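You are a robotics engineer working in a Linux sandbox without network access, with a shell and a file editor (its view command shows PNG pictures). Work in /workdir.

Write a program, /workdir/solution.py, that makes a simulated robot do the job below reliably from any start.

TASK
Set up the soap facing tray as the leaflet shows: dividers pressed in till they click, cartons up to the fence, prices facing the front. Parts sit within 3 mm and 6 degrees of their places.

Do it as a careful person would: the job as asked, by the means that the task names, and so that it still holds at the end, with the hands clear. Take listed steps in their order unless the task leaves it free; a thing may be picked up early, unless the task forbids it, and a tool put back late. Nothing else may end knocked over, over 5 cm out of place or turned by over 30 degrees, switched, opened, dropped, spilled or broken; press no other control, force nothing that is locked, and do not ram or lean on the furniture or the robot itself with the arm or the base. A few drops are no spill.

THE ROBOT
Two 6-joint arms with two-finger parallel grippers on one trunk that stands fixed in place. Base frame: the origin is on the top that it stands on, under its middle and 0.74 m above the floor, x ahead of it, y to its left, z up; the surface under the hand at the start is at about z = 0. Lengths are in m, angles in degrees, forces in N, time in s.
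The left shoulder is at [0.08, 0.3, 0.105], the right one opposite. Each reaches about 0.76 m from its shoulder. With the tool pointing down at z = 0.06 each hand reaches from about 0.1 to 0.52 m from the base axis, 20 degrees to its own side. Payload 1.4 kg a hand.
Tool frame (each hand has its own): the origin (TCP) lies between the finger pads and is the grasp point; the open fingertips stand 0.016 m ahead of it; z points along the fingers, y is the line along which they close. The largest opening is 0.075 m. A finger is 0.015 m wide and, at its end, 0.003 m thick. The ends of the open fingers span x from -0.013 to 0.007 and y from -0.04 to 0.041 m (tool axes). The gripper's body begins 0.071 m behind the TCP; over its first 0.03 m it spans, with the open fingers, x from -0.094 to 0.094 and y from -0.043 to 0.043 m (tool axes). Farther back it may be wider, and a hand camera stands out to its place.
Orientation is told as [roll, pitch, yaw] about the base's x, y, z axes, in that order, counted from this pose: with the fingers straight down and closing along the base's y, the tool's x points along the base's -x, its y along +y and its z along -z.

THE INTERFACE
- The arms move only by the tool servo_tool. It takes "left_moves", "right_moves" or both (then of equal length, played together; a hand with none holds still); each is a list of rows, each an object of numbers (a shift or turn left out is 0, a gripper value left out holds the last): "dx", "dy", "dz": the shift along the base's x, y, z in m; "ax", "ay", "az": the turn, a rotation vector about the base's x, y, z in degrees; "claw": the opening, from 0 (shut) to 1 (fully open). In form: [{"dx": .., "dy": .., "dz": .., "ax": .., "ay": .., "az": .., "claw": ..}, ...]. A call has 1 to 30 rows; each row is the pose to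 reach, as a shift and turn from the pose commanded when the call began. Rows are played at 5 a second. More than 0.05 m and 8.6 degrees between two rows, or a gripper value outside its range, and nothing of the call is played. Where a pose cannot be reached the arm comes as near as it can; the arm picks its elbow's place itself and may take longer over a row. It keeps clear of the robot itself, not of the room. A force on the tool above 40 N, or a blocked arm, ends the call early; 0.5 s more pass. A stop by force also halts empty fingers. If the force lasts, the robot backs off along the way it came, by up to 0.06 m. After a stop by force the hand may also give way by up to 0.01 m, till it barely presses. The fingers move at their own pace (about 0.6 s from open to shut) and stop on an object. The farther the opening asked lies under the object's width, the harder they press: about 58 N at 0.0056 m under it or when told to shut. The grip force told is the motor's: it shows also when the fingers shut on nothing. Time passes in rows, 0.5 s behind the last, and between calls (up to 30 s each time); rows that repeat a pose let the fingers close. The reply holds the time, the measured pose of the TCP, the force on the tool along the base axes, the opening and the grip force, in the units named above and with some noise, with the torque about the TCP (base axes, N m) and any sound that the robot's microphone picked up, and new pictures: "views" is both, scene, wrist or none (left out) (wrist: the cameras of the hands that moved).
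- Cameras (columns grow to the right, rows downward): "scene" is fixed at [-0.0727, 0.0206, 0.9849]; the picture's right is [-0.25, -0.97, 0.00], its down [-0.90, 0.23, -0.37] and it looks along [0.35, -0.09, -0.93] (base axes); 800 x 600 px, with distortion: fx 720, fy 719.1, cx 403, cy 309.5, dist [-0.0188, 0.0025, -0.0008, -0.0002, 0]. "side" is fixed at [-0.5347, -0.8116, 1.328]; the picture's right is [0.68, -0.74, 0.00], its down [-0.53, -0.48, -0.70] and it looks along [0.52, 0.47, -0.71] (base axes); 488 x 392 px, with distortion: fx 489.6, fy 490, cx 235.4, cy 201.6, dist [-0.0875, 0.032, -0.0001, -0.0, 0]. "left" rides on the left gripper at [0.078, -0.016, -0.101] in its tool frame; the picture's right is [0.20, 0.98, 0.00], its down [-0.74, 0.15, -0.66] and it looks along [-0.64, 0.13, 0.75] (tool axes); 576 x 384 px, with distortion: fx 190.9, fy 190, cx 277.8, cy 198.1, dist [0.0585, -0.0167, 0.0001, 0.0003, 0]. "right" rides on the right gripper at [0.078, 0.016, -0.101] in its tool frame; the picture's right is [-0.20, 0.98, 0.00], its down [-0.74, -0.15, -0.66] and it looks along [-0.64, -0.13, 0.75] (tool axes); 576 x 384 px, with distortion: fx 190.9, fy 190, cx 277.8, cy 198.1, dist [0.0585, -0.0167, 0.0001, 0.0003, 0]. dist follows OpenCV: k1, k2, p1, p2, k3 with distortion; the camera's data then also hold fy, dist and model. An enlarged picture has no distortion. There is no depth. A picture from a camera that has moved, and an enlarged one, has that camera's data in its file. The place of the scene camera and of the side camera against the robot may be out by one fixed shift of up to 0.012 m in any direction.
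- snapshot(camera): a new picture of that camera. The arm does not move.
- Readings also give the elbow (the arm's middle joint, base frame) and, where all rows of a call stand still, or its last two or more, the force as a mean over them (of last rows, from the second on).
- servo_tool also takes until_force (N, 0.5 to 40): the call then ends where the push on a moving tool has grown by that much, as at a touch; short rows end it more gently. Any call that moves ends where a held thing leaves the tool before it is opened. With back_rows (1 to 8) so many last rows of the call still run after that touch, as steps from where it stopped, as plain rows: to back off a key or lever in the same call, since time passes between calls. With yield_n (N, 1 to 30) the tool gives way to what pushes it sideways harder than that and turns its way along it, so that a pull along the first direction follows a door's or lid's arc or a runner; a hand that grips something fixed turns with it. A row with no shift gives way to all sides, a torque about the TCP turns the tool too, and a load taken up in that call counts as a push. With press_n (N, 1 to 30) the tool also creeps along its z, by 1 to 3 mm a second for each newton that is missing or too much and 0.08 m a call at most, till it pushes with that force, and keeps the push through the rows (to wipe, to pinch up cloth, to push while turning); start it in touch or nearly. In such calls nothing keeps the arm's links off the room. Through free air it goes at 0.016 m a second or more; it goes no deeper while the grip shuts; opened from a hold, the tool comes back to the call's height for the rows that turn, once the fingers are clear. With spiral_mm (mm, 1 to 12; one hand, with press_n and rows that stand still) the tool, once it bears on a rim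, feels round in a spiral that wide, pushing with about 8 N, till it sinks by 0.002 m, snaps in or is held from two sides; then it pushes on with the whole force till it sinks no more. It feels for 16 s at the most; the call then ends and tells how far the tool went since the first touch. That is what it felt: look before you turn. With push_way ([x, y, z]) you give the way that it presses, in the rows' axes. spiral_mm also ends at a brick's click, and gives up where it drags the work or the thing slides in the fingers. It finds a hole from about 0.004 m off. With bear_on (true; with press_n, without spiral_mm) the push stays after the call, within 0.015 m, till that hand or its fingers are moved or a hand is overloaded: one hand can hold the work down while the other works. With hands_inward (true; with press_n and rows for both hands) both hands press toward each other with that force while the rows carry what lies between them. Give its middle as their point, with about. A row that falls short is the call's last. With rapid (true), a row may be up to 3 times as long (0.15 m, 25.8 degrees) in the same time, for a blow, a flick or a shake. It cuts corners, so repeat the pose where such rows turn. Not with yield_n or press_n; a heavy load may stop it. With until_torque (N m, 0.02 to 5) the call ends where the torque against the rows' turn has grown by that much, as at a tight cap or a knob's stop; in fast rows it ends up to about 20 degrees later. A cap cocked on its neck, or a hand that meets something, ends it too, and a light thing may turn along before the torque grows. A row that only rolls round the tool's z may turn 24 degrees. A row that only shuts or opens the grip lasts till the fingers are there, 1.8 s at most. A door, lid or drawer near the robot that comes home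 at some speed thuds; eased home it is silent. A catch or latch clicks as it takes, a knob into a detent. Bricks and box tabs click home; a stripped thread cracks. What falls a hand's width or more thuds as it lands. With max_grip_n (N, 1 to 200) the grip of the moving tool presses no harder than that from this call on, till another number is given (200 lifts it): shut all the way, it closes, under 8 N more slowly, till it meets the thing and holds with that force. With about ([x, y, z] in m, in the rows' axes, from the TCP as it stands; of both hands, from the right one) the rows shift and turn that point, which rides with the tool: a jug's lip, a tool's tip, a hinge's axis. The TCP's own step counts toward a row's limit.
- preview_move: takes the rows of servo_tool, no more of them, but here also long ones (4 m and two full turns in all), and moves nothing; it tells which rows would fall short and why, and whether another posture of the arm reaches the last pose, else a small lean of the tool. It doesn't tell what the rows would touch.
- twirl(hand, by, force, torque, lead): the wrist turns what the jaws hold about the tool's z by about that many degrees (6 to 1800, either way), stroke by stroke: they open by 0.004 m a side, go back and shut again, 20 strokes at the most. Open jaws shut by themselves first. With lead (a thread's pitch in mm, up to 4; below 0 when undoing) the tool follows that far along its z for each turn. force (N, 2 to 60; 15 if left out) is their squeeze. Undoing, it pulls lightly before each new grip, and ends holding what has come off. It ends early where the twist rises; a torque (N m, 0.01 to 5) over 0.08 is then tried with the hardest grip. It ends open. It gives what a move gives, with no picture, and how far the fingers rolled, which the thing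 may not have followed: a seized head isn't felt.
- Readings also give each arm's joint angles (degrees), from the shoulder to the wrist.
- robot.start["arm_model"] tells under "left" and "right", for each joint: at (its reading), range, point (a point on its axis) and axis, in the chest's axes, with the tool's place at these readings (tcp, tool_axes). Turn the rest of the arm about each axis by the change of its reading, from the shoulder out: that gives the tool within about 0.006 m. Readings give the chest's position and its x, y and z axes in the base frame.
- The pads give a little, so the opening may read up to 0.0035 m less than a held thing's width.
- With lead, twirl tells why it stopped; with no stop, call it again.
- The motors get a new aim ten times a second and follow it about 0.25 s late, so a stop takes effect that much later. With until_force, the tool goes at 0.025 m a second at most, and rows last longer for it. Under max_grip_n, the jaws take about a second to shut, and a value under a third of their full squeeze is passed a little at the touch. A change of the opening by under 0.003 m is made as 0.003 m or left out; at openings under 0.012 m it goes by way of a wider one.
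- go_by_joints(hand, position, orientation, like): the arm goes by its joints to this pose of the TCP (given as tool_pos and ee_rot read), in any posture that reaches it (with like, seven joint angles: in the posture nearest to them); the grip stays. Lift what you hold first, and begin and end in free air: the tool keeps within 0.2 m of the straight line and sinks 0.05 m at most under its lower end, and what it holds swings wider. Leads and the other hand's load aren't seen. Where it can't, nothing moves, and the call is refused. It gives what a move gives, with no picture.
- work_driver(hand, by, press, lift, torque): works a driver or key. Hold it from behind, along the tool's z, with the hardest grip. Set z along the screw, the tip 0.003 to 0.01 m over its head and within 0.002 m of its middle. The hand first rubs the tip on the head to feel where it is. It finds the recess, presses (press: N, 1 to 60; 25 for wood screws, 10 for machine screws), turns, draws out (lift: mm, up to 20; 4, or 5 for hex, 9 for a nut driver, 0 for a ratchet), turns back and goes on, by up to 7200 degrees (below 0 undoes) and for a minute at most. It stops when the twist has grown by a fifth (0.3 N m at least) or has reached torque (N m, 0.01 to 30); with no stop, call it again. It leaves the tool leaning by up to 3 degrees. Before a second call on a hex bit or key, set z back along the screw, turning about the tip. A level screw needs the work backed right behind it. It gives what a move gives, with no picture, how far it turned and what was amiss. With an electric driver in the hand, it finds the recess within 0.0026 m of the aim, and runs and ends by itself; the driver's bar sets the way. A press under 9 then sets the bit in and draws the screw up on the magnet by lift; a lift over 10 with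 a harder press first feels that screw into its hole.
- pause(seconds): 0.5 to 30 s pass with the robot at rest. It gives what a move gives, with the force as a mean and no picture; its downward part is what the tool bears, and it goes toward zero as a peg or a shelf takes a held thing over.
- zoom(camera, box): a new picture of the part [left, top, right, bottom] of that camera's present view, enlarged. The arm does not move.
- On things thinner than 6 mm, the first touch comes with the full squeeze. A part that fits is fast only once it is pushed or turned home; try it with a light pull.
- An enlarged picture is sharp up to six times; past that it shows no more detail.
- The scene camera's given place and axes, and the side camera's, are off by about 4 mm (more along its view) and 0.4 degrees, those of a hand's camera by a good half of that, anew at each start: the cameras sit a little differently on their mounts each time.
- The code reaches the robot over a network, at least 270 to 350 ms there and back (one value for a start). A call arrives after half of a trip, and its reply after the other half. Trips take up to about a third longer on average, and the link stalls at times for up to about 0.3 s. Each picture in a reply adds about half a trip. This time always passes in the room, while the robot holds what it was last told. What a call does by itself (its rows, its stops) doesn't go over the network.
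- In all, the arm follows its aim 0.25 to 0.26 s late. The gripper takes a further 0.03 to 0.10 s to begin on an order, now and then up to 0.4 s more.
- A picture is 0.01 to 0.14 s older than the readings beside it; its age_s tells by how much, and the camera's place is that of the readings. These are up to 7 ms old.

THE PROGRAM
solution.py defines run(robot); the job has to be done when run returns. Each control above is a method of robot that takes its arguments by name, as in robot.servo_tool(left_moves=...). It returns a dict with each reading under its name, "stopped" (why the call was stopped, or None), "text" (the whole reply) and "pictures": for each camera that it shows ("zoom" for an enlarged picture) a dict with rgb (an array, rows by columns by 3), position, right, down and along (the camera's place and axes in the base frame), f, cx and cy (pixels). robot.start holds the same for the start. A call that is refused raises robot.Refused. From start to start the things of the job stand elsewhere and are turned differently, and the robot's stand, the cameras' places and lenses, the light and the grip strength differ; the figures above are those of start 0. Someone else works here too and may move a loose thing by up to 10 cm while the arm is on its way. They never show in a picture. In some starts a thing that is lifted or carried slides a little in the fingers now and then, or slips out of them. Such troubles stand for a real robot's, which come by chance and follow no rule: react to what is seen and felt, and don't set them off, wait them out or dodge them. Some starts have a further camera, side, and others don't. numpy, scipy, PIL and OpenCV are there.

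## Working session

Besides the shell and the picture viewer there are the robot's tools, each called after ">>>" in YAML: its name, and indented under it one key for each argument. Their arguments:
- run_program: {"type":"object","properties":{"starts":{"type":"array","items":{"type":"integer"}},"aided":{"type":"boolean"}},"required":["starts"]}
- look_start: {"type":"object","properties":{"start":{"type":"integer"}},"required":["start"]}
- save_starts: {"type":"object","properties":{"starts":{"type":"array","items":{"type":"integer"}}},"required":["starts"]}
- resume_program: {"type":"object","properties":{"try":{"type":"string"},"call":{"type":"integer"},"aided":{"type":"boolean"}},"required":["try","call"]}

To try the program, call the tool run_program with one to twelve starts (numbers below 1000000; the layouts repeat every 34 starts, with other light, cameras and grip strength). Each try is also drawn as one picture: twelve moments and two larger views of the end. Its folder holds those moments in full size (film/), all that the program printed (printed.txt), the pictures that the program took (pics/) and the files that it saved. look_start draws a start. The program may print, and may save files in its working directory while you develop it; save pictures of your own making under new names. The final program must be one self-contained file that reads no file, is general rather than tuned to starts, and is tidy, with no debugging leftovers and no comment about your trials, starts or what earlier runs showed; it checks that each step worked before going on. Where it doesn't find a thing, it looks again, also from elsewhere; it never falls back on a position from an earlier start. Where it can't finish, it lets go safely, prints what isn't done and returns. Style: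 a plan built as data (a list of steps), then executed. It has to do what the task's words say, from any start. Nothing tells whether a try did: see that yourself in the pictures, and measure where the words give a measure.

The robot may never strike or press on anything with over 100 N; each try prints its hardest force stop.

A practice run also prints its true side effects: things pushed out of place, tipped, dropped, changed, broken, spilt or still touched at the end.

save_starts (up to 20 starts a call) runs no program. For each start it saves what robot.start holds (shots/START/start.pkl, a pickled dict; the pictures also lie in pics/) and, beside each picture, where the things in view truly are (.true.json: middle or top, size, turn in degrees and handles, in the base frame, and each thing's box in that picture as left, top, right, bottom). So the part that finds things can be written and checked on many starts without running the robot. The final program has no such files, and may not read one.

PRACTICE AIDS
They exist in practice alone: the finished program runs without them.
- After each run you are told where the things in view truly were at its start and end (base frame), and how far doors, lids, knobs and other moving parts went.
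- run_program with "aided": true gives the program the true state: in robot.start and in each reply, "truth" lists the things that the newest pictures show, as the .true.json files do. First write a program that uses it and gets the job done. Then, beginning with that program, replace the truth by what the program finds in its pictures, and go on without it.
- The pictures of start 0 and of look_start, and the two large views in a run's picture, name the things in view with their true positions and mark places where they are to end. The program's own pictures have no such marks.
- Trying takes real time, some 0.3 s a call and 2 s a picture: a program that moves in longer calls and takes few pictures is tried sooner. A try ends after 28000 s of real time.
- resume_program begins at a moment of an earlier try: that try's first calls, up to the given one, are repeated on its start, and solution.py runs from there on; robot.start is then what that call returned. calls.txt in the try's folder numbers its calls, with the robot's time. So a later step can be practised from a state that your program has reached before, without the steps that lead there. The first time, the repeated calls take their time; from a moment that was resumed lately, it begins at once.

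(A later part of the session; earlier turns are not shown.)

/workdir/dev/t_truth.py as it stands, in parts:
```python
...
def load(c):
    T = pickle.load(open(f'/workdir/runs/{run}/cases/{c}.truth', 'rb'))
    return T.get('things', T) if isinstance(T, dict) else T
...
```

```bash
cd /workdir; cat src/e_find.py
```

```text
# ---------------------------------------------------------------- finding things by their colours

# Tones relative to the table's: paint, mean, spread.
SWATCHES = [
    ("table", (0, 0, 0), (0.15, 0.025, 0.045)), ("table", (-0.55, 0.02, 0.04), (0.3, 0.035, 0.07)),
    ("plate", (-0.1, -0.11, -0.26), (0.25, 0.04, 0.06)), ("plate", (-1.1, -0.1, -0.26), (0.5, 0.05, 0.08)),
    ("wood", (-0.05, 0.11, 0.16), (0.22, 0.035, 0.07)), ("wood", (-0.9, 0.23, 0.42), (0.35, 0.06, 0.13)),
    ("red", (-0.1, 0.42, 0.08), (0.25, 0.12, 0.1)), ("red", (-1.0, 0.8, 0.5), (0.35, 0.25, 0.2)),
    ("blue", (-0.3, -0.47, -0.85), (0.3, 0.12, 0.2)), ("blue", (-1.0, -0.42, -1.0), (0.35, 0.12, 0.22)),
    ("white", (0.36, -0.04, -0.13), (0.12, 0.03, 0.06)),
    ("pink", (0.29, 0.14, -0.13), (0.14, 0.05, 0.05)), ("pink", (-0.3, 0.25, 0.0), (0.3, 0.08, 0.08)),
    ("green", (0.12, -0.3, -0.05), (0.18, 0.08, 0.06)), ("green", (-0.45, -0.25, 0.1), (0.3, 0.1, 0.1)),
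    ("yellow", (0.3, -0.01, 0.12), (0.1, 0.025, 0.06)),
    ("yellow", (0.2, 0.02, 0.36), (0.15, 0.03, 0.14)), ("yellow", (-0.35, 0.08, 0.58), (0.3, 0.05, 0.2))]
CONFUSED = {"white": ("label",), "red": ("pink",), "pink": ("red", "label"), "yellow": ("wood", "label"), "green": ("label",)}
WORK_AREA = np.array([[0.03, -0.66], [0.72, 0.66]])


def pixel_grid(lo, hi, step):
    return np.mgrid[lo[0]:hi[0]:step, lo[1]:hi[1]:step].reshape(2, -1).T.astype(float)


def outline(view, thing, grow=0):
    """A mask of the pixels that the thing covers."""
    mask = np.zeros(view.size[::-1], np.uint8)
    for solid in thing.shape.solids:
        uv, ahead = view.project(apply(thing.pose, solid.corners))
        if ahead.min() > 0.01:
            cv2.fillConvexPoly(mask, cv2.convexHull(np.rint(uv * 16).astype(np.int32)), 1, cv2.LINE_8, 4)
    return cv2.dilate(mask, np.ones((2 * grow + 1,) * 2, np.uint8)) > 0


def telling(paint, normal):
    """Where the colour tells something: white in shade looks like the table."""
    white = np.isin(paint, (PAINT_NUMBER["white"], PAINT_NUMBER["label"]))
    return (paint != PAINT_NUMBER["unknown"]) & (~white | (normal[:, 2] > 0.7))


class Survey:
    """How much each pixel of a view looks like each paint."""

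    def __init__(self, view, known):
        self.view = view
        ground = view.at_height(pixel_grid((0, 0), view.size, 1), 0.02)[:, :2].reshape(*view.size, 2).swapaxes(0, 1)
        self.open = ((ground > WORK_AREA[0]) & (ground < WORK_AREA[1])).all(2) & view.rgb.any(2)
        self.area, self.hidden = self.open.copy(), ~view.rgb.any(2)
        for thing in known:
            self.claim(thing)
        tones = tone(view.soft)
        central = (ground[..., 0] < 0.55) & (np.abs(ground[..., 1]) < 0.35 + abs(view.pose[1, 3]))
        middle = tones[self.open & central][::7]
        for _ in range(2):
            middle = middle[np.abs(middle - np.median(middle, 0))[:, 1:].max(1) < 0.08]
        self.table = np.median(middle, 0)
        tones -= self.table
        coarse = cv2.resize(tones, None, fx=0.125, fy=0.125, interpolation=cv2.INTER_NEAREST)
        bare = self.classify(coarse)["table"][..., None] ** 2
        blur = 0.045 * view.f / view.pose[2, 3] / 8
        light = cv2.GaussianBlur(coarse * bare, (0, 0), blur) / (cv2.GaussianBlur(bare, (0, 0), blur)[..., None] + 0.05)
        self.maps = self.classify(tones - cv2.resize(light * np.float32((0.5, 1, 1)), tuple(view.size)))
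        bare = cv2.erode((self.open & (self.maps["table"] > 0.7)).astype(np.uint8), np.ones((9, 9), np.uint8))
        count, patches, sizes, _ = cv2.connectedComponentsWithStats(bare)
        if count > 1:
            wide = np.isin(patches, 1 + np.flatnonzero(sizes[1:, 4] > 0.008 * sizes[1:, 4].max()))
            top = cv2.fillConvexPoly(np.zeros_like(bare), cv2.convexHull(cv2.findNonZero(wide.astype(np.uint8))), 1)
            self.area &= cv2.dilate(top, np.ones((15, 15), np.uint8)) > 0
            self.open &= self.area

    @staticmethod
    def classify(tones):
        likeness = {}
        for paint, mean, spread in SWATCHES:
            miss = cv2.transform(np.square((tones - np.float32(mean)) / np.float32(spread)), np.ones((1, 3), np.float32))
            likeness[paint] = likeness.get(paint, 0) + 1 / np.square(np.square(1 + miss / 6))
        total = sum(likeness.values()) + np.float32(1e-3)
        m = {paint: v / total for paint, v in likeness.items()}
        return dict(m, black=m["plate"], label=m["white"] + m["plate"], pink=m["pink"] + 0.7 * m["red"],
                    red=m["red"] + 0.6 * m["pink"], wood=m["wood"] + 0.6 * m["red"] + 0.2 * m["yellow"])

    def claim(self, thing):
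        """Takes the pixels of a known thing out of the search."""
        mask = outline(self.view, thing, 1)
        self.open &= ~mask
        self.hidden |= mask

    def evidence(self, blur):
        """For each paint's number, its map with the claimed pixels taken out."""
        stack = np.zeros((len(PAINTS),) + self.open.shape, np.float32)
        for paint, seen in self.maps.items():
            stack[PAINT_NUMBER[paint]] = cv2.GaussianBlur(np.where(self.open, seen, np.float32(0.25) * self.hidden), (0, 0), blur)
        return stack

    def seeds(self, paint, area, most):
        """The middles of the patches of a paint that could be a thing with that area seen from above."""
        size = np.sqrt(area) * self.view.f / self.view.pose[2, 3]
        seen = self.maps[paint] * self.open
        dense = cv2.GaussianBlur(seen, (0, 0), 0.35 * size) - 0.8 * cv2.blur(seen, (int(2.5 * size),) * 2)
        rows, columns = np.nonzero((dense == cv2.dilate(dense, np.ones((int(0.8 * size) | 1,) * 2))) & (dense > 0.03))
        return np.c_[columns, rows][np.argsort(-dense[rows, columns])[:most]].astype(float)

    def contrast(self, shape, pose, paint, stack, shifts):
        """For each shift in pixels: how much more of its paints there is on the shape than round it. And its area."""
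        view = self.view
        corners = cv2.convexHull(view.project(apply(pose, shape.corners))[0].astype(np.float32))[:, 0]
        rim = 0.007 * view.f / view.pose[2, 3]
        step = max(1.0, np.sqrt((cv2.contourArea(corners) + rim * cv2.arcLength(corners, True)) / 450))
        uv = pixel_grid(corners.min(0) - rim, corners.max(0) + rim, step)
        uv += (np.arange(len(uv))[:, None] * (0.618, 0.382) % 1 - 0.5) * step
        outward = unit(np.roll(corners, -1, 0) - corners)[:, ::-1] * (1, -1)
        uv = uv[(uv @ outward.T - (corners * outward).sum(1)).max(1) < rim]
        _, owner, paints, normal = cast(view, [Thing("", pose, shape)], uv)
        inside, ring = (owner == 0) & telling(paints, normal), owner < 0
        if inside.sum() < 5:
            return np.zeros(len(shifts)), 0.0
        weight = inside * np.maximum(np.bincount(paints, inside)[paints], 1) ** -0.3
        weight = weight / weight.sum() - 0.7 * ring / max(ring.sum(), 1)
        paints[ring] = PAINT_NUMBER[paint]
        u, v = (np.clip(np.rint(uv[:, k]).astype(int) + shifts[:, k, None], 0, view.size[k] - 1) for k in (0, 1))
        return stack[paints, v, u] @ weight, (owner == 0).sum() * step ** 2

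    def match(self, shape, paint, rests, seed, stack, turns, stray=None):
        """The pose near a pixel in which the shape stands out best, and its contrast there."""
        view = self.view

        def best_of(seed, reach, poses):
            shifts = pixel_grid((-reach,) * 2, (reach + 0.1,) * 2, max(1.0, reach / 9)).round().astype(int)
            results = []
            for pose in poses:
                middle = apply(pose, shape.middle)
                values, area = self.contrast(shape, moved(pose, view.at_height(seed, middle[2]) - middle), paint, stack, shifts)
                spot = seed + shifts[values.argmax()]
                results.append((values.max() * area ** 0.25, values.max(), spot, moved(pose, view.at_height(spot, middle[2]) - middle)))
            return max(results, key=lambda r: r[0])

        reach = (stray or 0.3 * norm(shape.hi - shape.lo)) * view.f / view.pose[2, 3]
        _, value, spot, pose = best_of(seed, reach, [turn(Z, yaw) @ rest for rest in rests for yaw in turns])
        if value > 0.1:
            nudges = np.linspace(-0.6, 0.6, 7) * (turns[1] - turns[0])
            _, value, spot, pose = best_of(spot, max(2, reach // 6), [turn(Z, a) @ pose for a in nudges])
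        return pose, float(value)

    def unexplained(self, paint, things):
        """Where the paint shows although no known thing has it (above 0), and where the part surely is not (below
        0)."""
        v, u = np.nonzero(self.hidden & self.area)
        depth, _, paints, _ = cast(self.view, things, np.c_[u, v].astype(float))
        alike, against = np.zeros(self.open.shape, np.uint8), np.full(self.open.shape, 0.4, np.float32)
        alike[v, u] = np.isin(paints, [PAINT_NUMBER[p] for p in (paint, "unknown", *CONFUSED.get(paint, ()))])
        against[v, u] = np.where(self.view.pose[2, 3] + depth * self.view.rays(np.c_[u, v])[:, 2] > 0.028, 0.15, 0.4)
        known = (cv2.dilate(alike, np.ones((3, 3), np.uint8)) > 0) | ~self.area
        return self.maps[paint] * ~known, against * ~known


class Relief:
    """The height of whatever is known, all over the table."""

    CELL = 0.002

    def __init__(self, things):
        self.corner = WORK_AREA[0] - 0.2
        self.height = np.zeros(np.ceil((WORK_AREA[1] + 0.2 - self.corner) / self.CELL).astype(int), np.float32)
        for corners in sorted((apply(t.pose, s.corners) for t in things for s in t.shape.solids), key=lambda c: c[:, 2].max()):
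            cells = np.rint(16 * (corners[:, :2] - self.corner) / self.CELL).astype(np.int32)[:, ::-1]
            cv2.fillConvexPoly(self.height, cv2.convexHull(np.ascontiguousarray(cells)), float(corners[:, 2].max()), cv2.LINE_8, 4)
        self.height = cv2.erode(self.height, np.ones((2, 2), np.uint8))

    def gaps(self, points):
        """How far each set of points would have to sink to rest."""
        cells = np.clip(np.rint((points[..., :2] - self.corner) / self.CELL).astype(int), 0, np.array(self.height.shape) - 1)
        return np.sort(points[..., 2] - self.height[cells[..., 0], cells[..., 1]], -1)[..., 1]

    def settle(self, part, eye):
        """Moves a part along the line of sight until it rests.

        One that nearly lies flat on the table is laid flat; tells if so."""
        middle = apply(part.pose, part.shape.middle)
        faces = ConvexHull(part.shape.corners - part.shape.middle).equations
        faces = faces[faces[:, :3] @ part.pose[2, :3] < -np.cos(7 * DEG)]
        flat = len(faces) > 0 and self.gaps(apply(part.pose, part_skin(part.name)) * (1, 1, 0)) == 0
        tip = rot(cross(part.pose[:3, :3] @ faces[faces[:, 3].argmax(), :3], -Z)) if flat else np.eye(3)
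        pose = shift(*middle) @ frame(tip) @ shift(*-middle) @ part.pose
        sink = self.gaps(apply(pose, part_skin(part.name)))
        flat = flat and abs(sink) < 0.012
        part.pose = moved(pose if flat else part.pose, (eye - middle) * np.clip(sink, -0.012, 0.012) / (eye - middle)[2] * (-1 if flat else -0.5))
        return flat


def silhouette_scores(view, evidence, shape, poses):
    """The evidence that the shape covers at each pose."""
    spots = np.rint(16 * view.project(placed(poses, shape.corners))[0]).astype(np.int32)
    ends = np.cumsum([len(s.corners) for s in shape.solids])
    parts = [slice(end - len(s.corners), end) for s, end in zip(shape.solids, ends) if s.paint not in ("label", "unknown")]
    scores = []
    for uv in spots:
        lo, hi = np.maximum(uv.min(0) // 16, 0), np.maximum(uv.max(0) // 16 + 2, 0)
        window = evidence[lo[1]:hi[1], lo[0]:hi[0]]
        mask = np.zeros(window.shape, np.uint8)
        for part in parts if window.size else ():
            cv2.fillConvexPoly(mask, cv2.convexHull((uv[part] - 16 * lo).astype(np.int32)), 1, cv2.LINE_8, 4)
        scores.append(window[mask > 0].sum())
    return np.array(scores)


def likely_poses(view, evidence, relief, name, seed, most=8):
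    """Poses of a part, any way up and on top of anything, whose outlines cover the evidence round a pixel; the best
    first."""
    rng, shape, skin_points, eye = np.random.default_rng(0), SHAPES[name], part_skin(name), view.pose[:3, 3]

    def scores_of(turned, middles):
        """Moves each middle along its line of sight until the part rests, then scores the poses."""
        poses = np.tile(np.eye(4), (len(turned), 1, 1))
        poses[:, :3, :3] = turned
        for _ in range(3):
            poses[:, :3, 3] = middles - turned @ shape.middle
            gaps = relief.gaps(placed(poses, skin_points))
            middles = middles - (middles - eye) * (gaps / (middles - eye)[:, 2])[:, None]
        likeliness = 1 - np.abs(gaps) / 0.1 - 0.4 * (poses[:, 2, 3] - poses[:, 2, 3].min())
        return poses, silhouette_scores(view, evidence, shape, poses) * likeliness

    level = [(turn(Z, yaw) @ side)[:3, :3] for side in SIX_SIDES for yaw in np.arange(0, 360, 10) * DEG]
    turned = np.concatenate([level, Rotation.from_quat(rng.normal(size=(1200, 4))).as_matrix()])
    poses, scores = scores_of(turned, np.tile(view.at_height(seed, 0.02), (len(turned), 1)))
    best = np.r_[np.argsort(-scores[:len(level)])[:24], len(level) + np.argsort(-scores[len(level):])[:40]]
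    poses, scores = poses[best], scores[best]
    tips = np.r_[np.tile((0, 0, 1), (24, 1)), np.ones((40, 3))]
    for spread in np.repeat((1, 0.7, 0.45, 0.25), 14):
        nudges = Rotation.from_rotvec(rng.normal(size=(len(poses), 3)) * tips * spread * 10 * DEG).as_matrix()
        steps = rng.normal(size=(len(poses), 3)) * spread * (0.006, 0.006, 0)
        new, values = scores_of(nudges @ poses[:, :3, :3], placed(poses, shape.middle[None])[:, 0] + steps)
        poses, scores = np.where((values > scores)[:, None, None], new, poses), np.maximum(values, scores)
    chosen = []
    for k in np.argsort(-scores * (1.06 - 0.06 * tips[:, 0])):
        alike = (np.abs(np.diag(poses[k, :3, :3].T @ pose[:3, :3])).min() > 0.975 and norm(poses[k, :3, 3] - pose[:3, 3]) < 0.012 for _, pose in chosen)
        if scores[k] > 0.7 * scores.max() and not any(alike):
            chosen.append((scores[k], poses[k]))
    return chosen[:most]


class Clutter:
    """A map of how tall unknown things on the table may be, from what a view shows that is neither table nor kit."""

    CELL, TALLEST = 0.008, 0.12

    def __init__(self, survey=None):
        self.corner = WORK_AREA[0] - 0.1
        self.height = np.zeros(np.ceil((WORK_AREA[1] + 0.1 - self.corner) / self.CELL).astype(int))
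        if survey:
            view = survey.view
            odd = cv2.morphologyEx(((survey.maps["table"] < 0.15) & ~survey.hidden).astype(np.uint8), cv2.MORPH_OPEN, np.ones((7, 7), np.uint8))
            odd = cv2.morphologyEx(odd, cv2.MORPH_CLOSE, np.ones((9, 9), np.uint8))
            cells = np.indices(self.height.shape).transpose(1, 2, 0) * self.CELL + self.corner
            standing = np.ones(self.height.shape, bool)
            for z in np.arange(0.005, self.TALLEST, 0.01):
                uv = view.project(np.dstack([cells, np.full(self.height.shape, z)]))[0]
                u, v = np.clip(np.rint(uv).astype(int), 0, view.size - 1).transpose(2, 0, 1)
                standing &= (odd[v, u] > 0) & view.inside(uv)
                self.height += 0.01 * standing
        self.away = cv2.distanceTransform((self.height == 0).astype(np.uint8), cv2.DIST_L2, 3).clip(0, 100) * self.CELL
        self.height = cv2.dilate(self.height, np.ones((3, 3)))

    def cells(self, points):
        cells = np.clip(np.rint((points[..., :2] - self.corner) / self.CELL).astype(int), 0, np.array(self.height.shape) - 1)
        return cells[..., 0], cells[..., 1]

    def distance(self, points):
        return self.away[self.cells(points)]

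    def price(self, points):
        """What it costs to put each set of points where something may be."""
        height = self.height[self.cells(points)]
        return np.minimum(60 * ((height - points[..., 2]) * (height > 0)).max(-1, initial=0), 3)
```

```bash
cd /workdir; for r in 031_start71 033_start139 033_start120 036_start188; do echo == $r; awk '/=====/{exit} /\] astray/{print}' runs/$r/trace.txt | cut -c1-230; done; grep -n "astray yellow" runs/036_start177/trace.txt | grep -E "\[\(0\.(5[2-9]|[6-9])" | cut -c1-250; python - <<'EOF'
import json,glob
for s in range(34):
    f=glob.glob(f'/workdir/shots/{s}/pics/*scene*.true.json')
    if not f: print(s,'none'); continue
    T=json.load(open(f[0])); T=T.get('things',T) if isinstance(T,dict) else T
    print(s,[(t['name'][:4],t['tilt']) for t in T if ('ticket' in t['name'] and abs(t['tilt']-90)>2) or ('ticket' not in t['name'] and t['tilt']>2)],end='; ')
EOF
```

```text
== 031_start71
[17] astray yellow (161, 123) 0.81 [824, 821, 821, 817] [(0.25, 'ticket', [510.0, 474.0, 16.0], [-0.6, 0.8, -0.2]), (0.18, 'ticket', [514.0, 489.0, 4.0], [-0.1, 1.0, 0.0]), (0.17, 'ticket', [509.0, 477.0, 14.0], [0.1, 0.5, 0.8])]
[18] astray yellow (412, 378) 0.74 [867, 860, 859, 858] [(0.95, 'ticket', [198.0, -65.0, 10.0], [0.1, -1.0, -0.0]), (0.9, 'ticket', [198.0, -64.0, 9.0], [-0.0, -1.0, -0.1]), (0.9, 'ticket', [198.0, -64.0, 6.0], [-0.0, -1.0, -0.1])
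== 033_start139
[18] astray yellow (66, 236) 0.92 [972, 970, 970, 967] [(0.3, 'ticket', [508.0, 471.0, 24.0], [-0.9, 0.4, 0.2]), (0.27, 'ticket', [522.0, 466.0, 17.0], [-0.3, 0.9, 0.3]), (0.22, 'ticket', [518.0, 474.0, 5.0], [-0.0, 1.0, 0.0])]
[19] astray yellow (433, 349) 0.74 [850, 846, 842, 842] [(1.0, 'ticket', [195.0, -73.0, 9.0], [0.0, -1.0, -0.1]), (1.0, 'ticket', [195.0, -73.0, 7.0], [0.0, -1.0, -0.1]), (1.0, 'ticket', [195.0, -73.0, 9.0], [0.0, -1.0, -0.1])]
== 033_start120
[18] astray pink (123, 167) 0.26 [49, 47, 41, 40] []
[18] astray pink (77, 175) 0.24 [29, 24] []
[18] astray pink (350, 182) 0.04 [] []
[18] astray pink (383, 289) 0.03 [] []
[18] astray pink (450, 294) 0.03 [] []
[19] astray yellow (156, 160) 0.86 [994, 978, 975, 966] [(0.3, 'carton', [495.0, 470.0, 43.0], [-0.7, -0.0, -0.7]), (0.27, 'carton', [505.0, 472.0, 35.0], [0.1, -0.1, 1.0]), (0.27, 'carton', [491.0, 461.0, 43.0], [0.4, -0.1, 0.9])
[20] astray yellow (548, 381) 0.82 [932, 927, 917, 912] [(1.02, 'carton', [168.0, -252.0, 31.0], [-0.0, -0.0, 1.0]), (0.96, 'carton', [177.0, -264.0, 28.0], [1.0, -0.0, 0.0]), (0.69, 'carton', [165.0, -249.0, 45.0], [0.5, -0.2, -0
[40] astray pink (124, 168) 0.27 [56, 50, 45] []
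[40] astray pink (77, 175) 0.23 [29, 24] []
[40] astray pink (347, 182) 0.04 [] []
[40] astray pink (386, 290) 0.03 [] []
[40] astray pink (453, 295) 0.03 [] []
== 036_start188
[19] astray pink (81, 188) 0.25 [49, 44, 37] []
[19] astray pink (31, 200) 0.2 [3, 2] []
[19] astray pink (31, 155) 0.12 [] []
[19] astray pink (588, 336) 0.05 [] []
[19] astray pink (327, 296) 0.03 [] []
[39] astray pink (81, 188) 0.25 [49, 45, 36] []
[39] astray pink (31, 200) 0.2 [4] []
[39] astray pink (31, 155) 0.12 [] []
[39] astray pink (414, 294) 0.03 [] []
[39] astray pink (331, 295) 0.03 [] []
1595:[644] astray yellow (192, 63) 0.38 [275, 273, 271, 269] [(0.54, 'ticket', [591.0, 458.0, 19.0], [0.0, -0.4, 0.9]), (0.42, 'ticket', [580.0, 452.0, 27.0], [-0.8, 0.5, 0.4]), (0.38, 'ticket', [579.0, 450.0, 29.0], [0.6, -0.5, 0.6])]
0 []; 1 []; 2 []; 3 [('pink', 69)]; 4 []; 5 []; 6 [('pink', 100)]; 7 []; 8 []; 9 []; 10 []; 11 []; 12 []; 13 [('gree', 113)]; 14 []; 15 []; 16 []; 17 []; 18 []; 19 []; 20 []; 21 []; 22 []; 23 []; 24 []; 25 []; 26 []; 27 []; 28 []; 29 []; 30 []; 31 []; 32 []; 33 []; 
```

```bash
cd /workdir; cat src/l_skill.py
```

```text
# ---------------------------------------------------------------- handling parts

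# For each kind: the grip (N); the heights over its seat (m) at which it meets its guides and at which it is surely
# between them; how closely it is aimed (m); and along which of its own axes its seat does not hold it.
Handling = namedtuple("Handling", "grip entry inside aim loose")
HANDLING = {"divider": Handling(200, 0.0141, 0.0092, 0.0005, (0, 0, 0)), "fence": Handling(200, 0.017, 0.0125, 0.0006, (0, 0, 0)),
            "ticket": Handling(40, 0.0153, 0.0108, 0.0005, (1, 0, 0)), "sled": Handling(200, 0.004, 0.0025, 0.0003, (0, 1, 0)),
            "carton": Handling(22, 0.0, 0.003, 0.0007, (1, 1, 0))}
# Where to aim on one try after another, in steps of twice the aim's tolerance.
SEARCH = [(0, 0), (0, 0), (1, 1), (-1, -1), (1, -1), (-1, 1), (2, 0), (-2, 0), (0, 2), (0, -2)]
# A carton comes down in the middle of the room that its lane has: how far behind its place, and how high over it (m).
LANE_DESCENT = [(0.01, 0.062), (0.007, 0.034), (0.006, 0.008)]
# It is set down a little behind its place, to keep it off what stands in front of it.
LANE_SPARE = 0.5 * MM
PINCH = np.array([[x, y, z] for x, z in ((0, 14), (-12, -10), (12, -10)) for y in (-15, 15)]) * MM


def box_corners(shape):
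    return np.array(list(product(*zip(shape.lo, shape.hi))))


def resting_doubt(part, by):
    """The covariance of a part's shifts and turns where it rests. A plate in a slot can also lean."""
    if part.astray:
        return np.diag(np.square(ASTRAY_DOUBT * by / (4 * MM)))
    cover = np.diag(np.square([by, by, 0.3 * MM, 0.2 * DEG, 0.2 * DEG, by / 0.045]))
    if part.kind in ("divider", "fence"):
        length = part.pose[:3, np.argmax(part.shape.hi)]
        cover[3:, 3:] += np.outer(length, length) * (1.5 * DEG) ** 2
    return cover


def levelled(pose, seat, loose=(1, 1, 0)):
    """The pose as level as a seat, and off it only along the seat's loose axes."""
    d = gap(UPRIGHT, inv(seat) @ pose)
    return seat @ moved(UPRIGHT, np.r_[d[:3] * loose, 0, 0, d[5] * loose[0] * loose[1]])


def strays(part, seat):
    """How far a part is off its seat in the ways that the seat leaves to it. A degree counts as half a millimetre."""
    d = gap(UPRIGHT, inv(seat) @ levelled(part.pose, seat, HANDLING[part.kind].loose))
    return max(norm(d[:3]), abs(d[5]) / DEG * 0.5 * MM)


def off_guides(kind, pose, seat):
    """How far a part seems to be off its seat, on the level, in the ways that the seat holds it."""
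    return norm((inv(seat) @ pose)[:2, 3] * np.subtract(1, HANDLING[kind].loose[:2]))


class Hands(Rig):
    """Takes parts, hands them over and puts them in. Grasps stay in `tried` unless they have worked."""

    def __init__(self, robot):
        super().__init__(robot)
        self.tried = []

    def close_on(self, leg):
        arm, part = leg.arm, leg.part
        arm.leg, arm.failures = leg, 0
        arm.set_fingers(0.0, max_grip_n=HANDLING[part.kind].grip)
        trace('closed', arm.opening, leg.width)  #DBG
        if not leg.width - 0.0035 < arm.opening < leg.width + 0.003:
            self.world.suspects.add(part)
            raise Trouble(f"the {arm.side} fingers did not close on the {part.name}")
        off = gap(np.eye(4), inv(part.pose @ leg.tool) @ arm.pose)
        arm.unsure = part.astray or self.other(arm).unsure and self.other(arm).load is part
        arm.load, part.astray = part, False
        arm.grip = arm.first_grip = inv(leg.tool @ moved(np.eye(4), off * (1, 0, 1, 0, 1, 0)))

    def let_go(self, arm, pose):
        """Opens the fingers and draws them off the part, which comes to rest at this pose."""
        arm.load.pose, arm.load = pose, None
        arm.set_fingers(opened(arm.leg.width, Planner.RELEASE), max_grip_n=200)
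        arm.line(moved(arm.pose, Z * (arm.leg.depth + 0.014)), free=False)

    def leave(self, arm, pose):
        """Lets go of a part that is to be taken again, and looks where it has come to rest."""
        part = arm.load
        arm.relax()
        self.let_go(arm, moved(pose, gap(pose, arm.pose @ arm.grip) * (1, 1, 0, 0, 0, 1)))
        self.must_see(arm, part, resting_doubt(part, 1.2 * MM))

    def make_out(self, arm, part):
        """Looks at a part from high above. One that has gone astray is first made out anew."""
        thought = part.pose
        if part.astray and not self.look(arm, part, resting_doubt(part, 1.3 * part.doubt), zoom=3):
            self.world.forget(part)
            self.search_below(arm)
            raise Trouble(f"the {part.name} does not lie as it seemed to")
        if part.astray:
            lies_flat = Relief([t for t in self.world.things if t is not part]).settle(part, arm.pose[:3, 3])
            part.astray, part.doubt = not lies_flat or part.lead < 0.15, 2 * MM
        self.confirm(arm, part, thought)

    def confirm(self, arm, part, thought):
        """Looks at a part that is to be taken. One that lies otherwise than was thought needs a new plan."""
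        self.must_see(arm, part, resting_doubt(part, 1.25 * part.doubt))
        trace('made out', part.astray, round(part.lead, 2), np.round(gap(thought, part.pose) * 1000, 1)) if part.lead > 0.02 else 0  #DBG
        if norm(gap(thought, part.pose)[3:]) > 12 * DEG:
            raise Trouble(f"the {part.name} lies another way than it seemed to")

    def take(self, leg):
        """Grasps a part where it rests, and lifts it unless it is only to be shifted."""
        arm, part = leg.arm, leg.part
        hover = max(leg.rise_in, leg.depth + 0.01)
        self.tried.append((arm, part.kind, part.pose @ leg.tool))
        self.park(self.other(arm))
        self.come_over(arm, moved(part.pose @ leg.tool, Z * hover), opened(leg.width, leg.gap))
        self.make_out(arm, part)
        self.come_down(arm, moved(part.pose @ leg.tool, Z * hover))
        self.confirm(arm, part, part.pose)
        tool = part.pose @ leg.tool
        arm.line(moved(tool, Z * (leg.depth + 0.004)))
        arm.trim(moved(tool, Z * (leg.depth + 0.004)), PINCH, np.tile((1, 1, 0.3), (len(PINCH), 1)), 0.0012)
        arm.line(tool, free=False)
        arm.trim(tool, PINCH, np.ones_like(PINCH), 0.0015, most=3, free=False)
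        trace('at grasp', np.round(gap(arm.pose, tool) * 1000, 1))  #DBG
        if norm(gap(arm.pose, tool)[:3]) > 0.0045:
            raise Trouble(f"something keeps the {arm.side} fingers from the {part.name}")
        if leg.depth < 0.005:
            arm.drop(0.003)
        self.close_on(leg)
        if not leg.in_place:
            arm.line(moved(arm.pose, Z * leg.rise_in), free=False)
        self.tried.pop()

    def hand_over(self, giving, taking):
        """Passes the part from one hand to the other in the air."""
        giver, taker, part = giving.arm, taking.arm, giving.part
        self.travel(giver, giver.joints(giving.to @ inv(giver.grip))[0])
        self.must_see(giver)
        self.tried.append((taker, part.kind, taking.to @ taking.tool))
        self.travel(taker, taker.joints(part.pose @ taking.tool @ shift(0, 0, -0.05))[0], opened(taking.width, 0.007))
        for back in (taking.depth + 0.008, 0):
            self.look_across(taker, giver)
            taker.line(part.pose @ taking.tool @ shift(0, 0, -back))
            taker.trim(part.pose @ taking.tool @ shift(0, 0, -back), PINCH, np.ones_like(PINCH), 0.001)
        self.close_on(taking)
        giver.load = None
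        giver.set_fingers(opened(giving.width, 0.006), max_grip_n=200)
        giver.line(giver.pose @ shift(0, 0, -0.05))
        self.must_see(taker)
        self.tried.pop()

    def look_across(self, taker, giver):
        """Lets one hand's camera find the part that the other holds."""
        self.bodies()
        part, cover = giver.load, giver.offset.expect(giver.q)
        giver.load = None
        try:
            self.must_see(taker, part, cover + np.diag(self.GRIP_DOUBT ** 2))
            giver.offset.learn(part.pose @ inv(giver.grip), cover / 2)
            giver.grip = inv(giver.pose) @ part.pose
        finally:
            giver.load = part

    def square(self, arm, tool, enough):
        """Trims the hand towards a pose, with most care for the tilt of its load.

        Tells whether that took much of a move."""
        middle, began = apply(tool, arm.grip[:3, 3]), arm.q
        keys = apply(inv(tool), middle + 0.06 * np.array([X, -X, Y, -Y]))
        arm.trim(tool, keys, np.tile((0.6, 0.6, 1), (4, 1)), enough, 4)
        return norm(arm.q - began) > 0.6 * DEG

    def aim(self, arm, pose, enough):
        """Trims the hand until a drop will bring the lower corners of its load to their places at this pose."""
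        corners = box_corners(arm.load.shape)
        corners = corners[corners @ pose[2, :3] < 0]
        keys = np.vstack([corners, corners.mean(0), corners.mean(0) + 0.04 * pose[2, :3]])
        weights = np.array([(1, 1, 0)] * 4 + [(0, 0, 3), (0.25, 0.25, 0)])
        arm.trim(pose @ inv(arm.grip), apply(arm.grip, keys), weights, enough, 8, drop=True)

    def height(self, arm, seat):
        """How high the load is over a seat."""
        return (arm.pose @ arm.grip)[2, 3] - seat[2, 3]

    def enter(self, arm, seat, holder):
        """Gets the load between its guides. Where it lands on their rim, it is lifted and aimed anew."""
        rule = HANDLING[arm.load.kind]
        for _ in SEARCH:
            aside = np.multiply(SEARCH[arm.failures % len(SEARCH)], 2 * rule.aim)
            mark = moved(seat @ shift(*aside, 0), Z * max(rule.entry - 0.001, 0))
            for enough in (0.0012, 0.002):
                self.must_see(arm, holder)
                if arm.load.kind == "fence" and holder is self.tray:
                    self.sight_along(arm)
                if not self.square(arm, arm.over(mark @ inv(arm.grip), 0.007), enough):
                    break
            self.aim(arm, mark, rule.aim)
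            arm.drop(self.height(arm, seat) - min(rule.inside, rule.entry) + 0.0035)
            trace('dropped', arm.failures, np.round(gap(seat, arm.pose @ arm.grip) * 1000, 1), arm.force)  #DBG
            if self.height(arm, seat) > rule.entry + 0.007:
                break
            if self.height(arm, seat) > rule.inside:
                arm.push(7 if rule.entry > 0.01 else 3)
                if rule.entry > 0.01 and self.height(arm, seat) < rule.inside - 0.002:
                    return
                arm.relax()
                trace('pushed', np.round(gap(seat, arm.pose @ arm.grip) * 1000, 1), arm.force)  #DBG
            if self.height(arm, seat) < rule.inside:
                return
            arm.failures += 1
            arm.drop(self.height(arm, mark) - 0.007)
        raise Trouble(f"the {arm.load.name} does not go between its guides")

    def stand_in_lane(self, arm, seat):
        """Sets a carton on its place.

        It would tip rather than slide, so one that is off is lifted and set down anew."""
        for _ in range(2):
            if self.height(arm, seat) < 0.004:
                arm.drop(self.height(arm, seat) - 0.007)
            self.enter(arm, seat, self.tray)
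            if strays(Thing(arm.load.name, arm.pose @ arm.grip), seat) < 1.4 * MM:
                return

    def lower(self, arm, seat):
        """Takes the load down between deep guides until it rests."""
        arm.line(arm.over(seat @ inv(arm.grip), 0.003), free=False)
        if any(HANDLING[arm.load.kind].loose):
            self.aim(arm, seat, 0.0008)
        arm.drop(self.height(arm, seat) + 0.0035)
        trace('down', np.round(gap(seat, arm.pose @ arm.grip) * 1000, 1), arm.force)  #DBG
        highest = 0.0035 if arm.load.kind == "fence" else 0.006
        if arm.load.kind == "fence" and self.height(arm, seat) > 0.0025:
            arm.push(8)
            arm.relax()
            trace('fence pushed', np.round(gap(seat, arm.pose @ arm.grip) * 1000, 1), arm.force)  #DBG
        if self.height(arm, seat) > highest or off_guides(arm.load.kind, arm.pose @ arm.grip, seat) > 0.004:
            arm.failures, arm.unsure = arm.failures + 1, True
            raise Trouble(f"the {arm.load.name} sticks in its guides")

    def slide(self, arm, seat):
        """Shifts the load to its place, in the ways that its seat leaves to it."""
        part, pose = arm.load, arm.pose @ arm.grip
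        goal = moved(pose, np.r_[gap(levelled(pose, seat, HANDLING[part.kind].loose), seat)[:3], gap(pose, seat)[3:] * (part.kind == "carton")])
        corners = box_corners(part.shape)
        corners = corners[corners @ seat[2, :3] < 0]
        if strays(Thing(part.name, pose), seat) > 0.9 * MM:
            arm.trim(goal @ inv(arm.grip), apply(arm.grip, corners), np.tile((1, 1, 0.45), (4, 1)), 0.0008, 5, free=False)
        trace('slid', np.round(gap(UPRIGHT, inv(seat) @ pose) * 1000, 1), np.round(gap(UPRIGHT, inv(seat) @ arm.pose @ arm.grip) * 1000, 1))  #DBG

    def press(self, arm):
        """Pushes the load down harder and harder until it clicks, each time with less of the torque that was felt."""
        rest, lever, torque = arm.aim, arm.pose[:3, :3] @ arm.grip[:3, 3], np.zeros(3)
        for force in (16, 19, 21, 23, 25, 27, 29):
            if not self.clicked:
                arm.push(force, torque - cross(lever, Z * force), rest)
                felt = (arm.torque - cross(lever, arm.force)) * (1, 1, 0)
                trace('press', force, np.round(torque, 2), arm.force, np.round(felt, 2), np.round(arm.pose[:3, 3] * 1000, 1))  #DBG
                torque = np.clip(torque + 0.7 * felt, -0.8, 0.8)

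    def click_in(self, arm, seat):
        """Presses a divider in and lets go of it. Its click may be heard late."""
        try:
            self.press(arm)
            arm.relax()
            self.let_go(arm, seat)
        finally:
            self.world.fast += [inv(self.tray.pose) @ seat] * self.clicked
        if not self.clicked:
            raise Trouble("the divider has not clicked")

    def bring_over(self, leg):
        """Carries the load to just above its guides; gives its seat."""
        arm, holder, is_carton = leg.arm, leg.holder, leg.part.kind == "carton"
        local = shift(0, LANE_SPARE * is_carton, 0) @ inv(holder.pose) @ leg.to
        way = LANE_DESCENT if is_carton else [(0, HANDLING[leg.part.kind].entry + 0.007)]

        def tool(behind, height):
            return holder.pose @ shift(0, behind, height) @ local @ inv(arm.grip)

        high = way[0][0], leg.rise_out + 0.004
        self.park(self.other(arm))
        self.come_over(arm, tool(*high))
        self.must_see(arm, holder, None if holder is self.tray else resting_doubt(holder, 1.5 * MM))
        self.come_down(arm, tool(*high))
        if len(way) > 1:
            self.square(arm, tool(*high), 0.0015)
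        for spot in [spot for spot in way[:-1] if spot[1] < high[1]] + way[-1:]:
            arm.line(tool(*spot), 0.006)
            miss = gap(tool(*spot) @ arm.grip, arm.pose @ arm.grip)
            trace('descent', spot, np.round(miss * 1000, 1), arm.force)  #DBG
            if miss[2] > 0.006 or norm(miss[:2]) > 0.008:
                raise Trouble(f"something is in the way of the {leg.part.name}")
        return holder.pose @ local

    def put_in(self, leg):
        """Brings the load down into its seat and lets go. A divider is pressed in if that is its last place."""
        arm, part, rule = leg.arm, leg.part, HANDLING[leg.part.kind]
        self.tried.append((arm, part.kind, leg.to @ leg.tool))
        seat = leg.to if leg.in_place else self.bring_over(leg)
        self.clicked = False
        if part.kind == "carton":
            self.stand_in_lane(arm, seat)
        elif not leg.in_place:
            self.enter(arm, seat, leg.holder)
            if rule.entry > 0.01:
                self.lower(arm, seat)
        if not leg.is_last:
            self.leave(arm, seat)
        elif part.kind == "divider":
            self.click_in(arm, seat)
        else:
            arm.relax()
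            if any(rule.loose):
                self.slide(arm, seat)
            self.let_go(arm, levelled(arm.pose @ arm.grip, seat, rule.loose))
        trace('RESULT', part.name, self.clicked, np.round(gap(UPRIGHT, inv(seat) @ part.pose) * 1000, 1)) if leg.is_last else 0  #DBG
        self.tried.pop()

    def put_down(self, leg):
        """Sets the load down on a free spot of the table."""
        arm, hover = leg.arm, moved(leg.to, Z * leg.rise_out)
        self.tried.append((arm, leg.part.kind, leg.to @ leg.tool))
        self.come_over(arm, hover @ inv(arm.grip))
        self.look(arm)
        self.come_down(arm, hover @ inv(arm.grip))
        self.look(arm)
        arm.line(arm.over(leg.to @ inv(arm.grip), 0.005))
        arm.drop(self.height(arm, leg.to) + 0.004)
        self.leave(arm, leg.to)
        self.tried.pop()

    def go(self, legs):
        """Moves a part along a route."""
        if not legs[0].arm.load:
            self.take(legs[0])
        if len(legs) > 1:
            self.hand_over(*legs)
        (self.put_in if legs[-1].holder else self.put_down)(legs[-1])

    def withdraw(self):
        """From wherever they are, and with what they still hold, takes both hands out of the way."""
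        for arm in sorted(self.arms, key=lambda arm: arm.load is not None):
            if not arm.in_step:
                arm.relax()
            if arm.has_lost:
                print(f"The {arm.load.name} has slipped out of the {arm.side} hand.")
                self.world.forget(arm.load)
                arm.load = None
            if arm.shut and not arm.load:
                arm.set_fingers(opened(max(arm.opening, arm.leg.width), 0.005), max_grip_n=200)
            if not arm.parked:
                self.back_off(arm)
                self.park(arm)
```

```bash
cd /workdir; cat dev/e7.py; cat dev/fake.py; grep -n "=====\|route\|TROUBLE\|FORGET" runs/036_start188/trace.txt | tail -32 | cut -c1-200; sed -n 520,640p runs/035_start188/calls.txt | awk '{printf "%s:%s ", $1, substr($4,1,4)}'
```

```text
def run(robot):
    J=load_state(robot,RUN,CALL); J.steps=[]
    try: J.work_through(PLAN)
    except Trouble as t: print('Giving up',t)
    J.finish()
    for step in (step for stage in PLAN for step in stage if J.misfit(step) > Job.TOLERANCE): print('Not done',step)
"""Offline stand-in for the scene camera, from the saved tiles."""
from lib import *
def dec(p): return {**p,'rgb':cv2.imdecode(p['rgb'],1)}
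class FakeCam:
    def __init__(s,n):
        D=s.D=pickle.load(open(f'/workdir/parked/{n}.pkl','rb')); s.scene=dec(D['scene']); s.zooms=0
        s.start={**D['start'],'pictures':{c:dec(p) for c,p in D['start']['pictures'].items()}}
        v=View(s.scene); s.k=k=3.2; s.big=cv2.resize(v.rgb,None,fx=k,fy=k,interpolation=cv2.INTER_CUBIC); s.f=v.f*k; s.c=(v.c+.5)*k-.5
        for p in D['tiles']:
            t=View(dec(p)); r=s.f/t.f; M=np.array([[r,0,s.c[0]-r*t.c[0]],[0,r,s.c[1]-r*t.c[1]]])
            w=cv2.warpAffine(t.rgb,M,s.big.shape[1::-1],flags=cv2.INTER_CUBIC); m=np.zeros(t.rgb.shape[:2],np.uint8); m[20:-20,20:-20]=1
            m=cv2.warpAffine(m,M,s.big.shape[1::-1],flags=cv2.INTER_NEAREST)>0; s.big[m]=w[m]
    def snapshot(s,camera): return {'pictures':{'scene':s.scene},'stopped':None}
    def zoom(s,camera,box):
        s.zooms+=1; l,t,r,b=box; z=800/(r-l); p={k:v for k,v in s.scene.items() if k not in('dist','fy')}
        p['f']=s.scene['f']*z; p['cx']=(s.scene['cx']+.5-l)*z-.5; p['cy']=(s.scene['cy']+.5-t)*z-.5; q=p['f']/s.f
        p['rgb']=cv2.warpAffine(s.big,np.array([[q,0,p['cx']-q*s.c[0]],[0,q,p['cy']-q*s.c[1]]]),(800,int((b-t)*z)),flags=cv2.INTER_CUBIC)
        return {'pictures':{'zoom':p},'stopped':None}
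class Replay(FakeCam):
    """the scene snapshot of a run at a call, with the zooms that followed it"""
    class Refused(Exception): pass
    def __init__(s,run,call):
        L={int(l.split()[0]):l for l in open(f'/workdir/runs/{run}/texts.txt')}
        call=min(k for k in L if k>=call and 'snapshot' in L[k][:20]); s.scene=picture_of(run,call); s.zooms=0
        v=View(s.scene); s.k=k=3.5; s.big=cv2.resize(v.rgb,None,fx=k,fy=k,interpolation=cv2.INTER_CUBIC); s.f=v.f*k; s.c=(v.c+.5)*k-.5
        while ' zoom ' in L.get(call+1,'') and 'scene' in L[call+1][:60]:
            call+=1; t=View(picture_of(run,call)); r=s.f/t.f; M=np.array([[r,0,s.c[0]-r*t.c[0]],[0,r,s.c[1]-r*t.c[1]]])
            w=cv2.warpAffine(t.rgb,M,s.big.shape[1::-1],flags=cv2.INTER_CUBIC); m=np.zeros(t.rgb.shape[:2],np.uint8); m[10:-10,10:-10]=1
            m=cv2.warpAffine(m,M,s.big.shape[1::-1],flags=cv2.INTER_NEAREST)>0; s.big[m]=w[m]
    def snapshot(s,camera): return {**FakeCam.snapshot(s,camera),'text':''}
    def zoom(s,camera,box): return {**FakeCam.zoom(s,camera,box),'text':''}
231:[208] ===== ('divider', (-105, 3.4, 33)) 1 311
232:[208] route 0.4 divider [0.293 0.332 0.033] [('left', [[-1.0, -0.0, -0.0], [0.0, 0.17, -0.98], [0.0, -0.0, 0.01]])] last  
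267:[241] ===== ('sled', (70, -21, 37)) 1 353
268:[241] route 1.1 sled [0.452 0.25  0.027] [('left', [[-1.0, -0.0, -0.0], [0.0, 0.5, -0.87], [0.0, 0.05, 0.02]])] last  
340:[307] ===== ('sled', (0, -21, 37)) 1 427
341:[307] route 0.7 sled [0.449 0.174 0.027] [('left', [[-1.0, -0.0, -0.0], [0.0, 0.34, -0.94], [0.0, 0.05, 0.02]])] last  
382:[342] ===== ('sled', (-70, -21, 37)) 1 473
383:[342] route 0.7 sled [0.472 0.34  0.027] [('left', [[-1.0, -0.0, -0.0], [0.0, 0.34, -0.94], [0.0, 0.05, 0.02]])] last  
427:[377] ===== ('fence', (0, -49.4, 27.5)) 1 517
428:[377] route 1.2 fence [0.5   0.013 0.022] [('left', [[0.0, 1.0, 0.0], [0.34, 0.0, -0.94], [-0.06, 0.0, 0.02]])] last  
472:[410] ===== ('pink ticket', (-70, -49.4, 40)) 1 565
499:[425] route 2.2 pink ticket [ 0.219 -0.319  0.005] [('right', [[1.0, 0.0, 0.0], [0.0, 1.0, 0.0], [0.0, -0.01, -0.01]]), ('left', [[0.0, 1.0, 0.0], [0.17, 0.0, -0.98], [-0.0, 0.0, 0.02]])] last  
545:[475] ===== ('green ticket', (0, -49.4, 40)) 1 668
546:[475] route 2.2 green ticket [0.186 0.14  0.005] [('left', [[1.0, 0.0, 0.0], [0.0, 1.0, 0.0], [0.0, -0.01, 0.0]]), ('right', [[-0.0, -1.0, -0.0], [-0.34, 0.0, -0.94], [0.0, 0.0, 0.02]])] last  
595:[526] ===== ('green ticket', (0, -49.4, 40)) 2 754
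596:[526] route 0.4 green ticket [ 0.313 -0.01   0.04 ] [('right', [[-0.0, -1.0, -0.0], [-0.17, 0.0, -0.98], [0.0, 0.0, 0.02]])] last in place 
617:[544] ===== ('yellow ticket', (70, -49.4, 40)) 1 782
618:[544] route 3.1 yellow ticket [0.193 0.273 0.005] [('left', [[-1.0, -0.0, -0.0], [0.0, 0.98, 0.17], [0.0, -0.01, 0.0]]), ('right', [[-0.0, -1.0, -0.0], [-0.34, 0.0, -0.94], [0.0, 0.0, 0.02]])] las
666:[591] ===== ('pink carton', (-70, -27.8, 50)) 1 862
667:[591] route 0.7 pink carton [ 0.182 -0.14   0.036] [('left', [[-0.0, -1.0, -0.0], [-0.34, 0.0, -0.94], [0.0, 0.0, 0.03]])] last  
708:[623] ===== ('green carton', (0, -27.8, 50)) 1 901
709:[623] route 0.6 green carton [ 0.375 -0.252  0.036] [('right', [[1.0, 0.0, 0.0], [0.0, -0.34, -0.94], [0.0, 0.0, 0.03]])] last  
753:[657] ===== ('yellow carton', (70, -27.8, 50)) 1 941
754:[657] route 1.0 yellow carton [ 0.562 -0.268  0.036] [('right', [[1.0, 0.0, 0.0], [0.0, -0.5, -0.87], [0.0, 0.0, 0.03]])] last  
795:[686] ===== ('pink carton', (-70, 3.2, 50)) 1 982
796:[686] route 1.5 pink carton [ 0.434 -0.224  0.036] [('right', [[1.0, 0.0, 0.0], [0.0, -0.5, -0.87], [0.0, 0.0, 0.03]])] last  
837:[714] ===== ('green carton', (0, 3.2, 50)) 1 1023
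838:[714] route 0.9 green carton [ 0.298 -0.216  0.036] [('right', [[1.0, 0.0, 0.0], [0.0, -0.34, -0.94], [0.0, 0.0, 0.03]])] last  
879:[741] ===== ('yellow carton', (70, 3.2, 50)) 1 1061
880:[741] route 3.7 yellow carton [ 0.16  -0.254  0.036] [('right', [[1.0, 0.0, 0.0], [0.0, 0.34, -0.94], [0.0, -0.0, 0.03]])] [ 0.28  -0.195  0.036]  
908:[765] ===== ('yellow carton', (70, 3.2, 50)) 2 1093
909:[765] route 0.7 yellow carton [ 0.282 -0.193  0.036] [('right', [[-1.0, -0.0, -0.0], [0.0, 0.34, -0.94], [0.0, -0.0, 0.03]])] last  
520:serv 521:serv 522:zoom 523:serv 524:serv 525:zoom 526:serv 527:zoom 528:serv 529:serv 530:serv 531:serv 532:serv 533:serv 534:serv 535:serv 536:serv 537:serv 538:serv 539:serv 540:snap 541:zoom 542:serv 543:serv 544:zoom 545:serv 546:zoom 547:serv 548:serv 549:serv 550:serv 551:serv 552:serv 553:serv 554:serv 555:serv 556:serv 557:serv 558:serv 559:go_b 560:serv 561:serv 562:snap 563:zoom 564:zoom 565:serv 566:zoom 567:serv 568:zoom 569:serv 570:serv 571:serv 572:serv 573:serv 574:serv 575:serv 576:serv 577:zoom 578:serv 579:serv 580:serv 581:serv 582:serv 583:zoom 584:serv 585:serv 586:zoom 587:serv 588:serv 589:serv 590:serv 591:zoom 592:serv 593:zoom 594:serv 595:serv 596:serv 597:serv 598:serv 599:serv 600:serv 601:serv 602:serv 603:serv 604:serv 605:serv 606:serv 607:serv 608:serv 609:snap 610:zoom 611:zoom 612:zoom 613:zoom 614:zoom 615:snap 616:zoom 617:snap 618:zoom 619:snap 620:zoom 621:snap 622:zoom 623:snap 624:zoom 625:snap 626:zoom 627:snap 628:zoom 629:snap 630:zoom 631:snap 632:zoom 633:snap 634:zoom 635:snap 636:zoom 637:snap 638:zoom 639:snap 640:zoom 
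```

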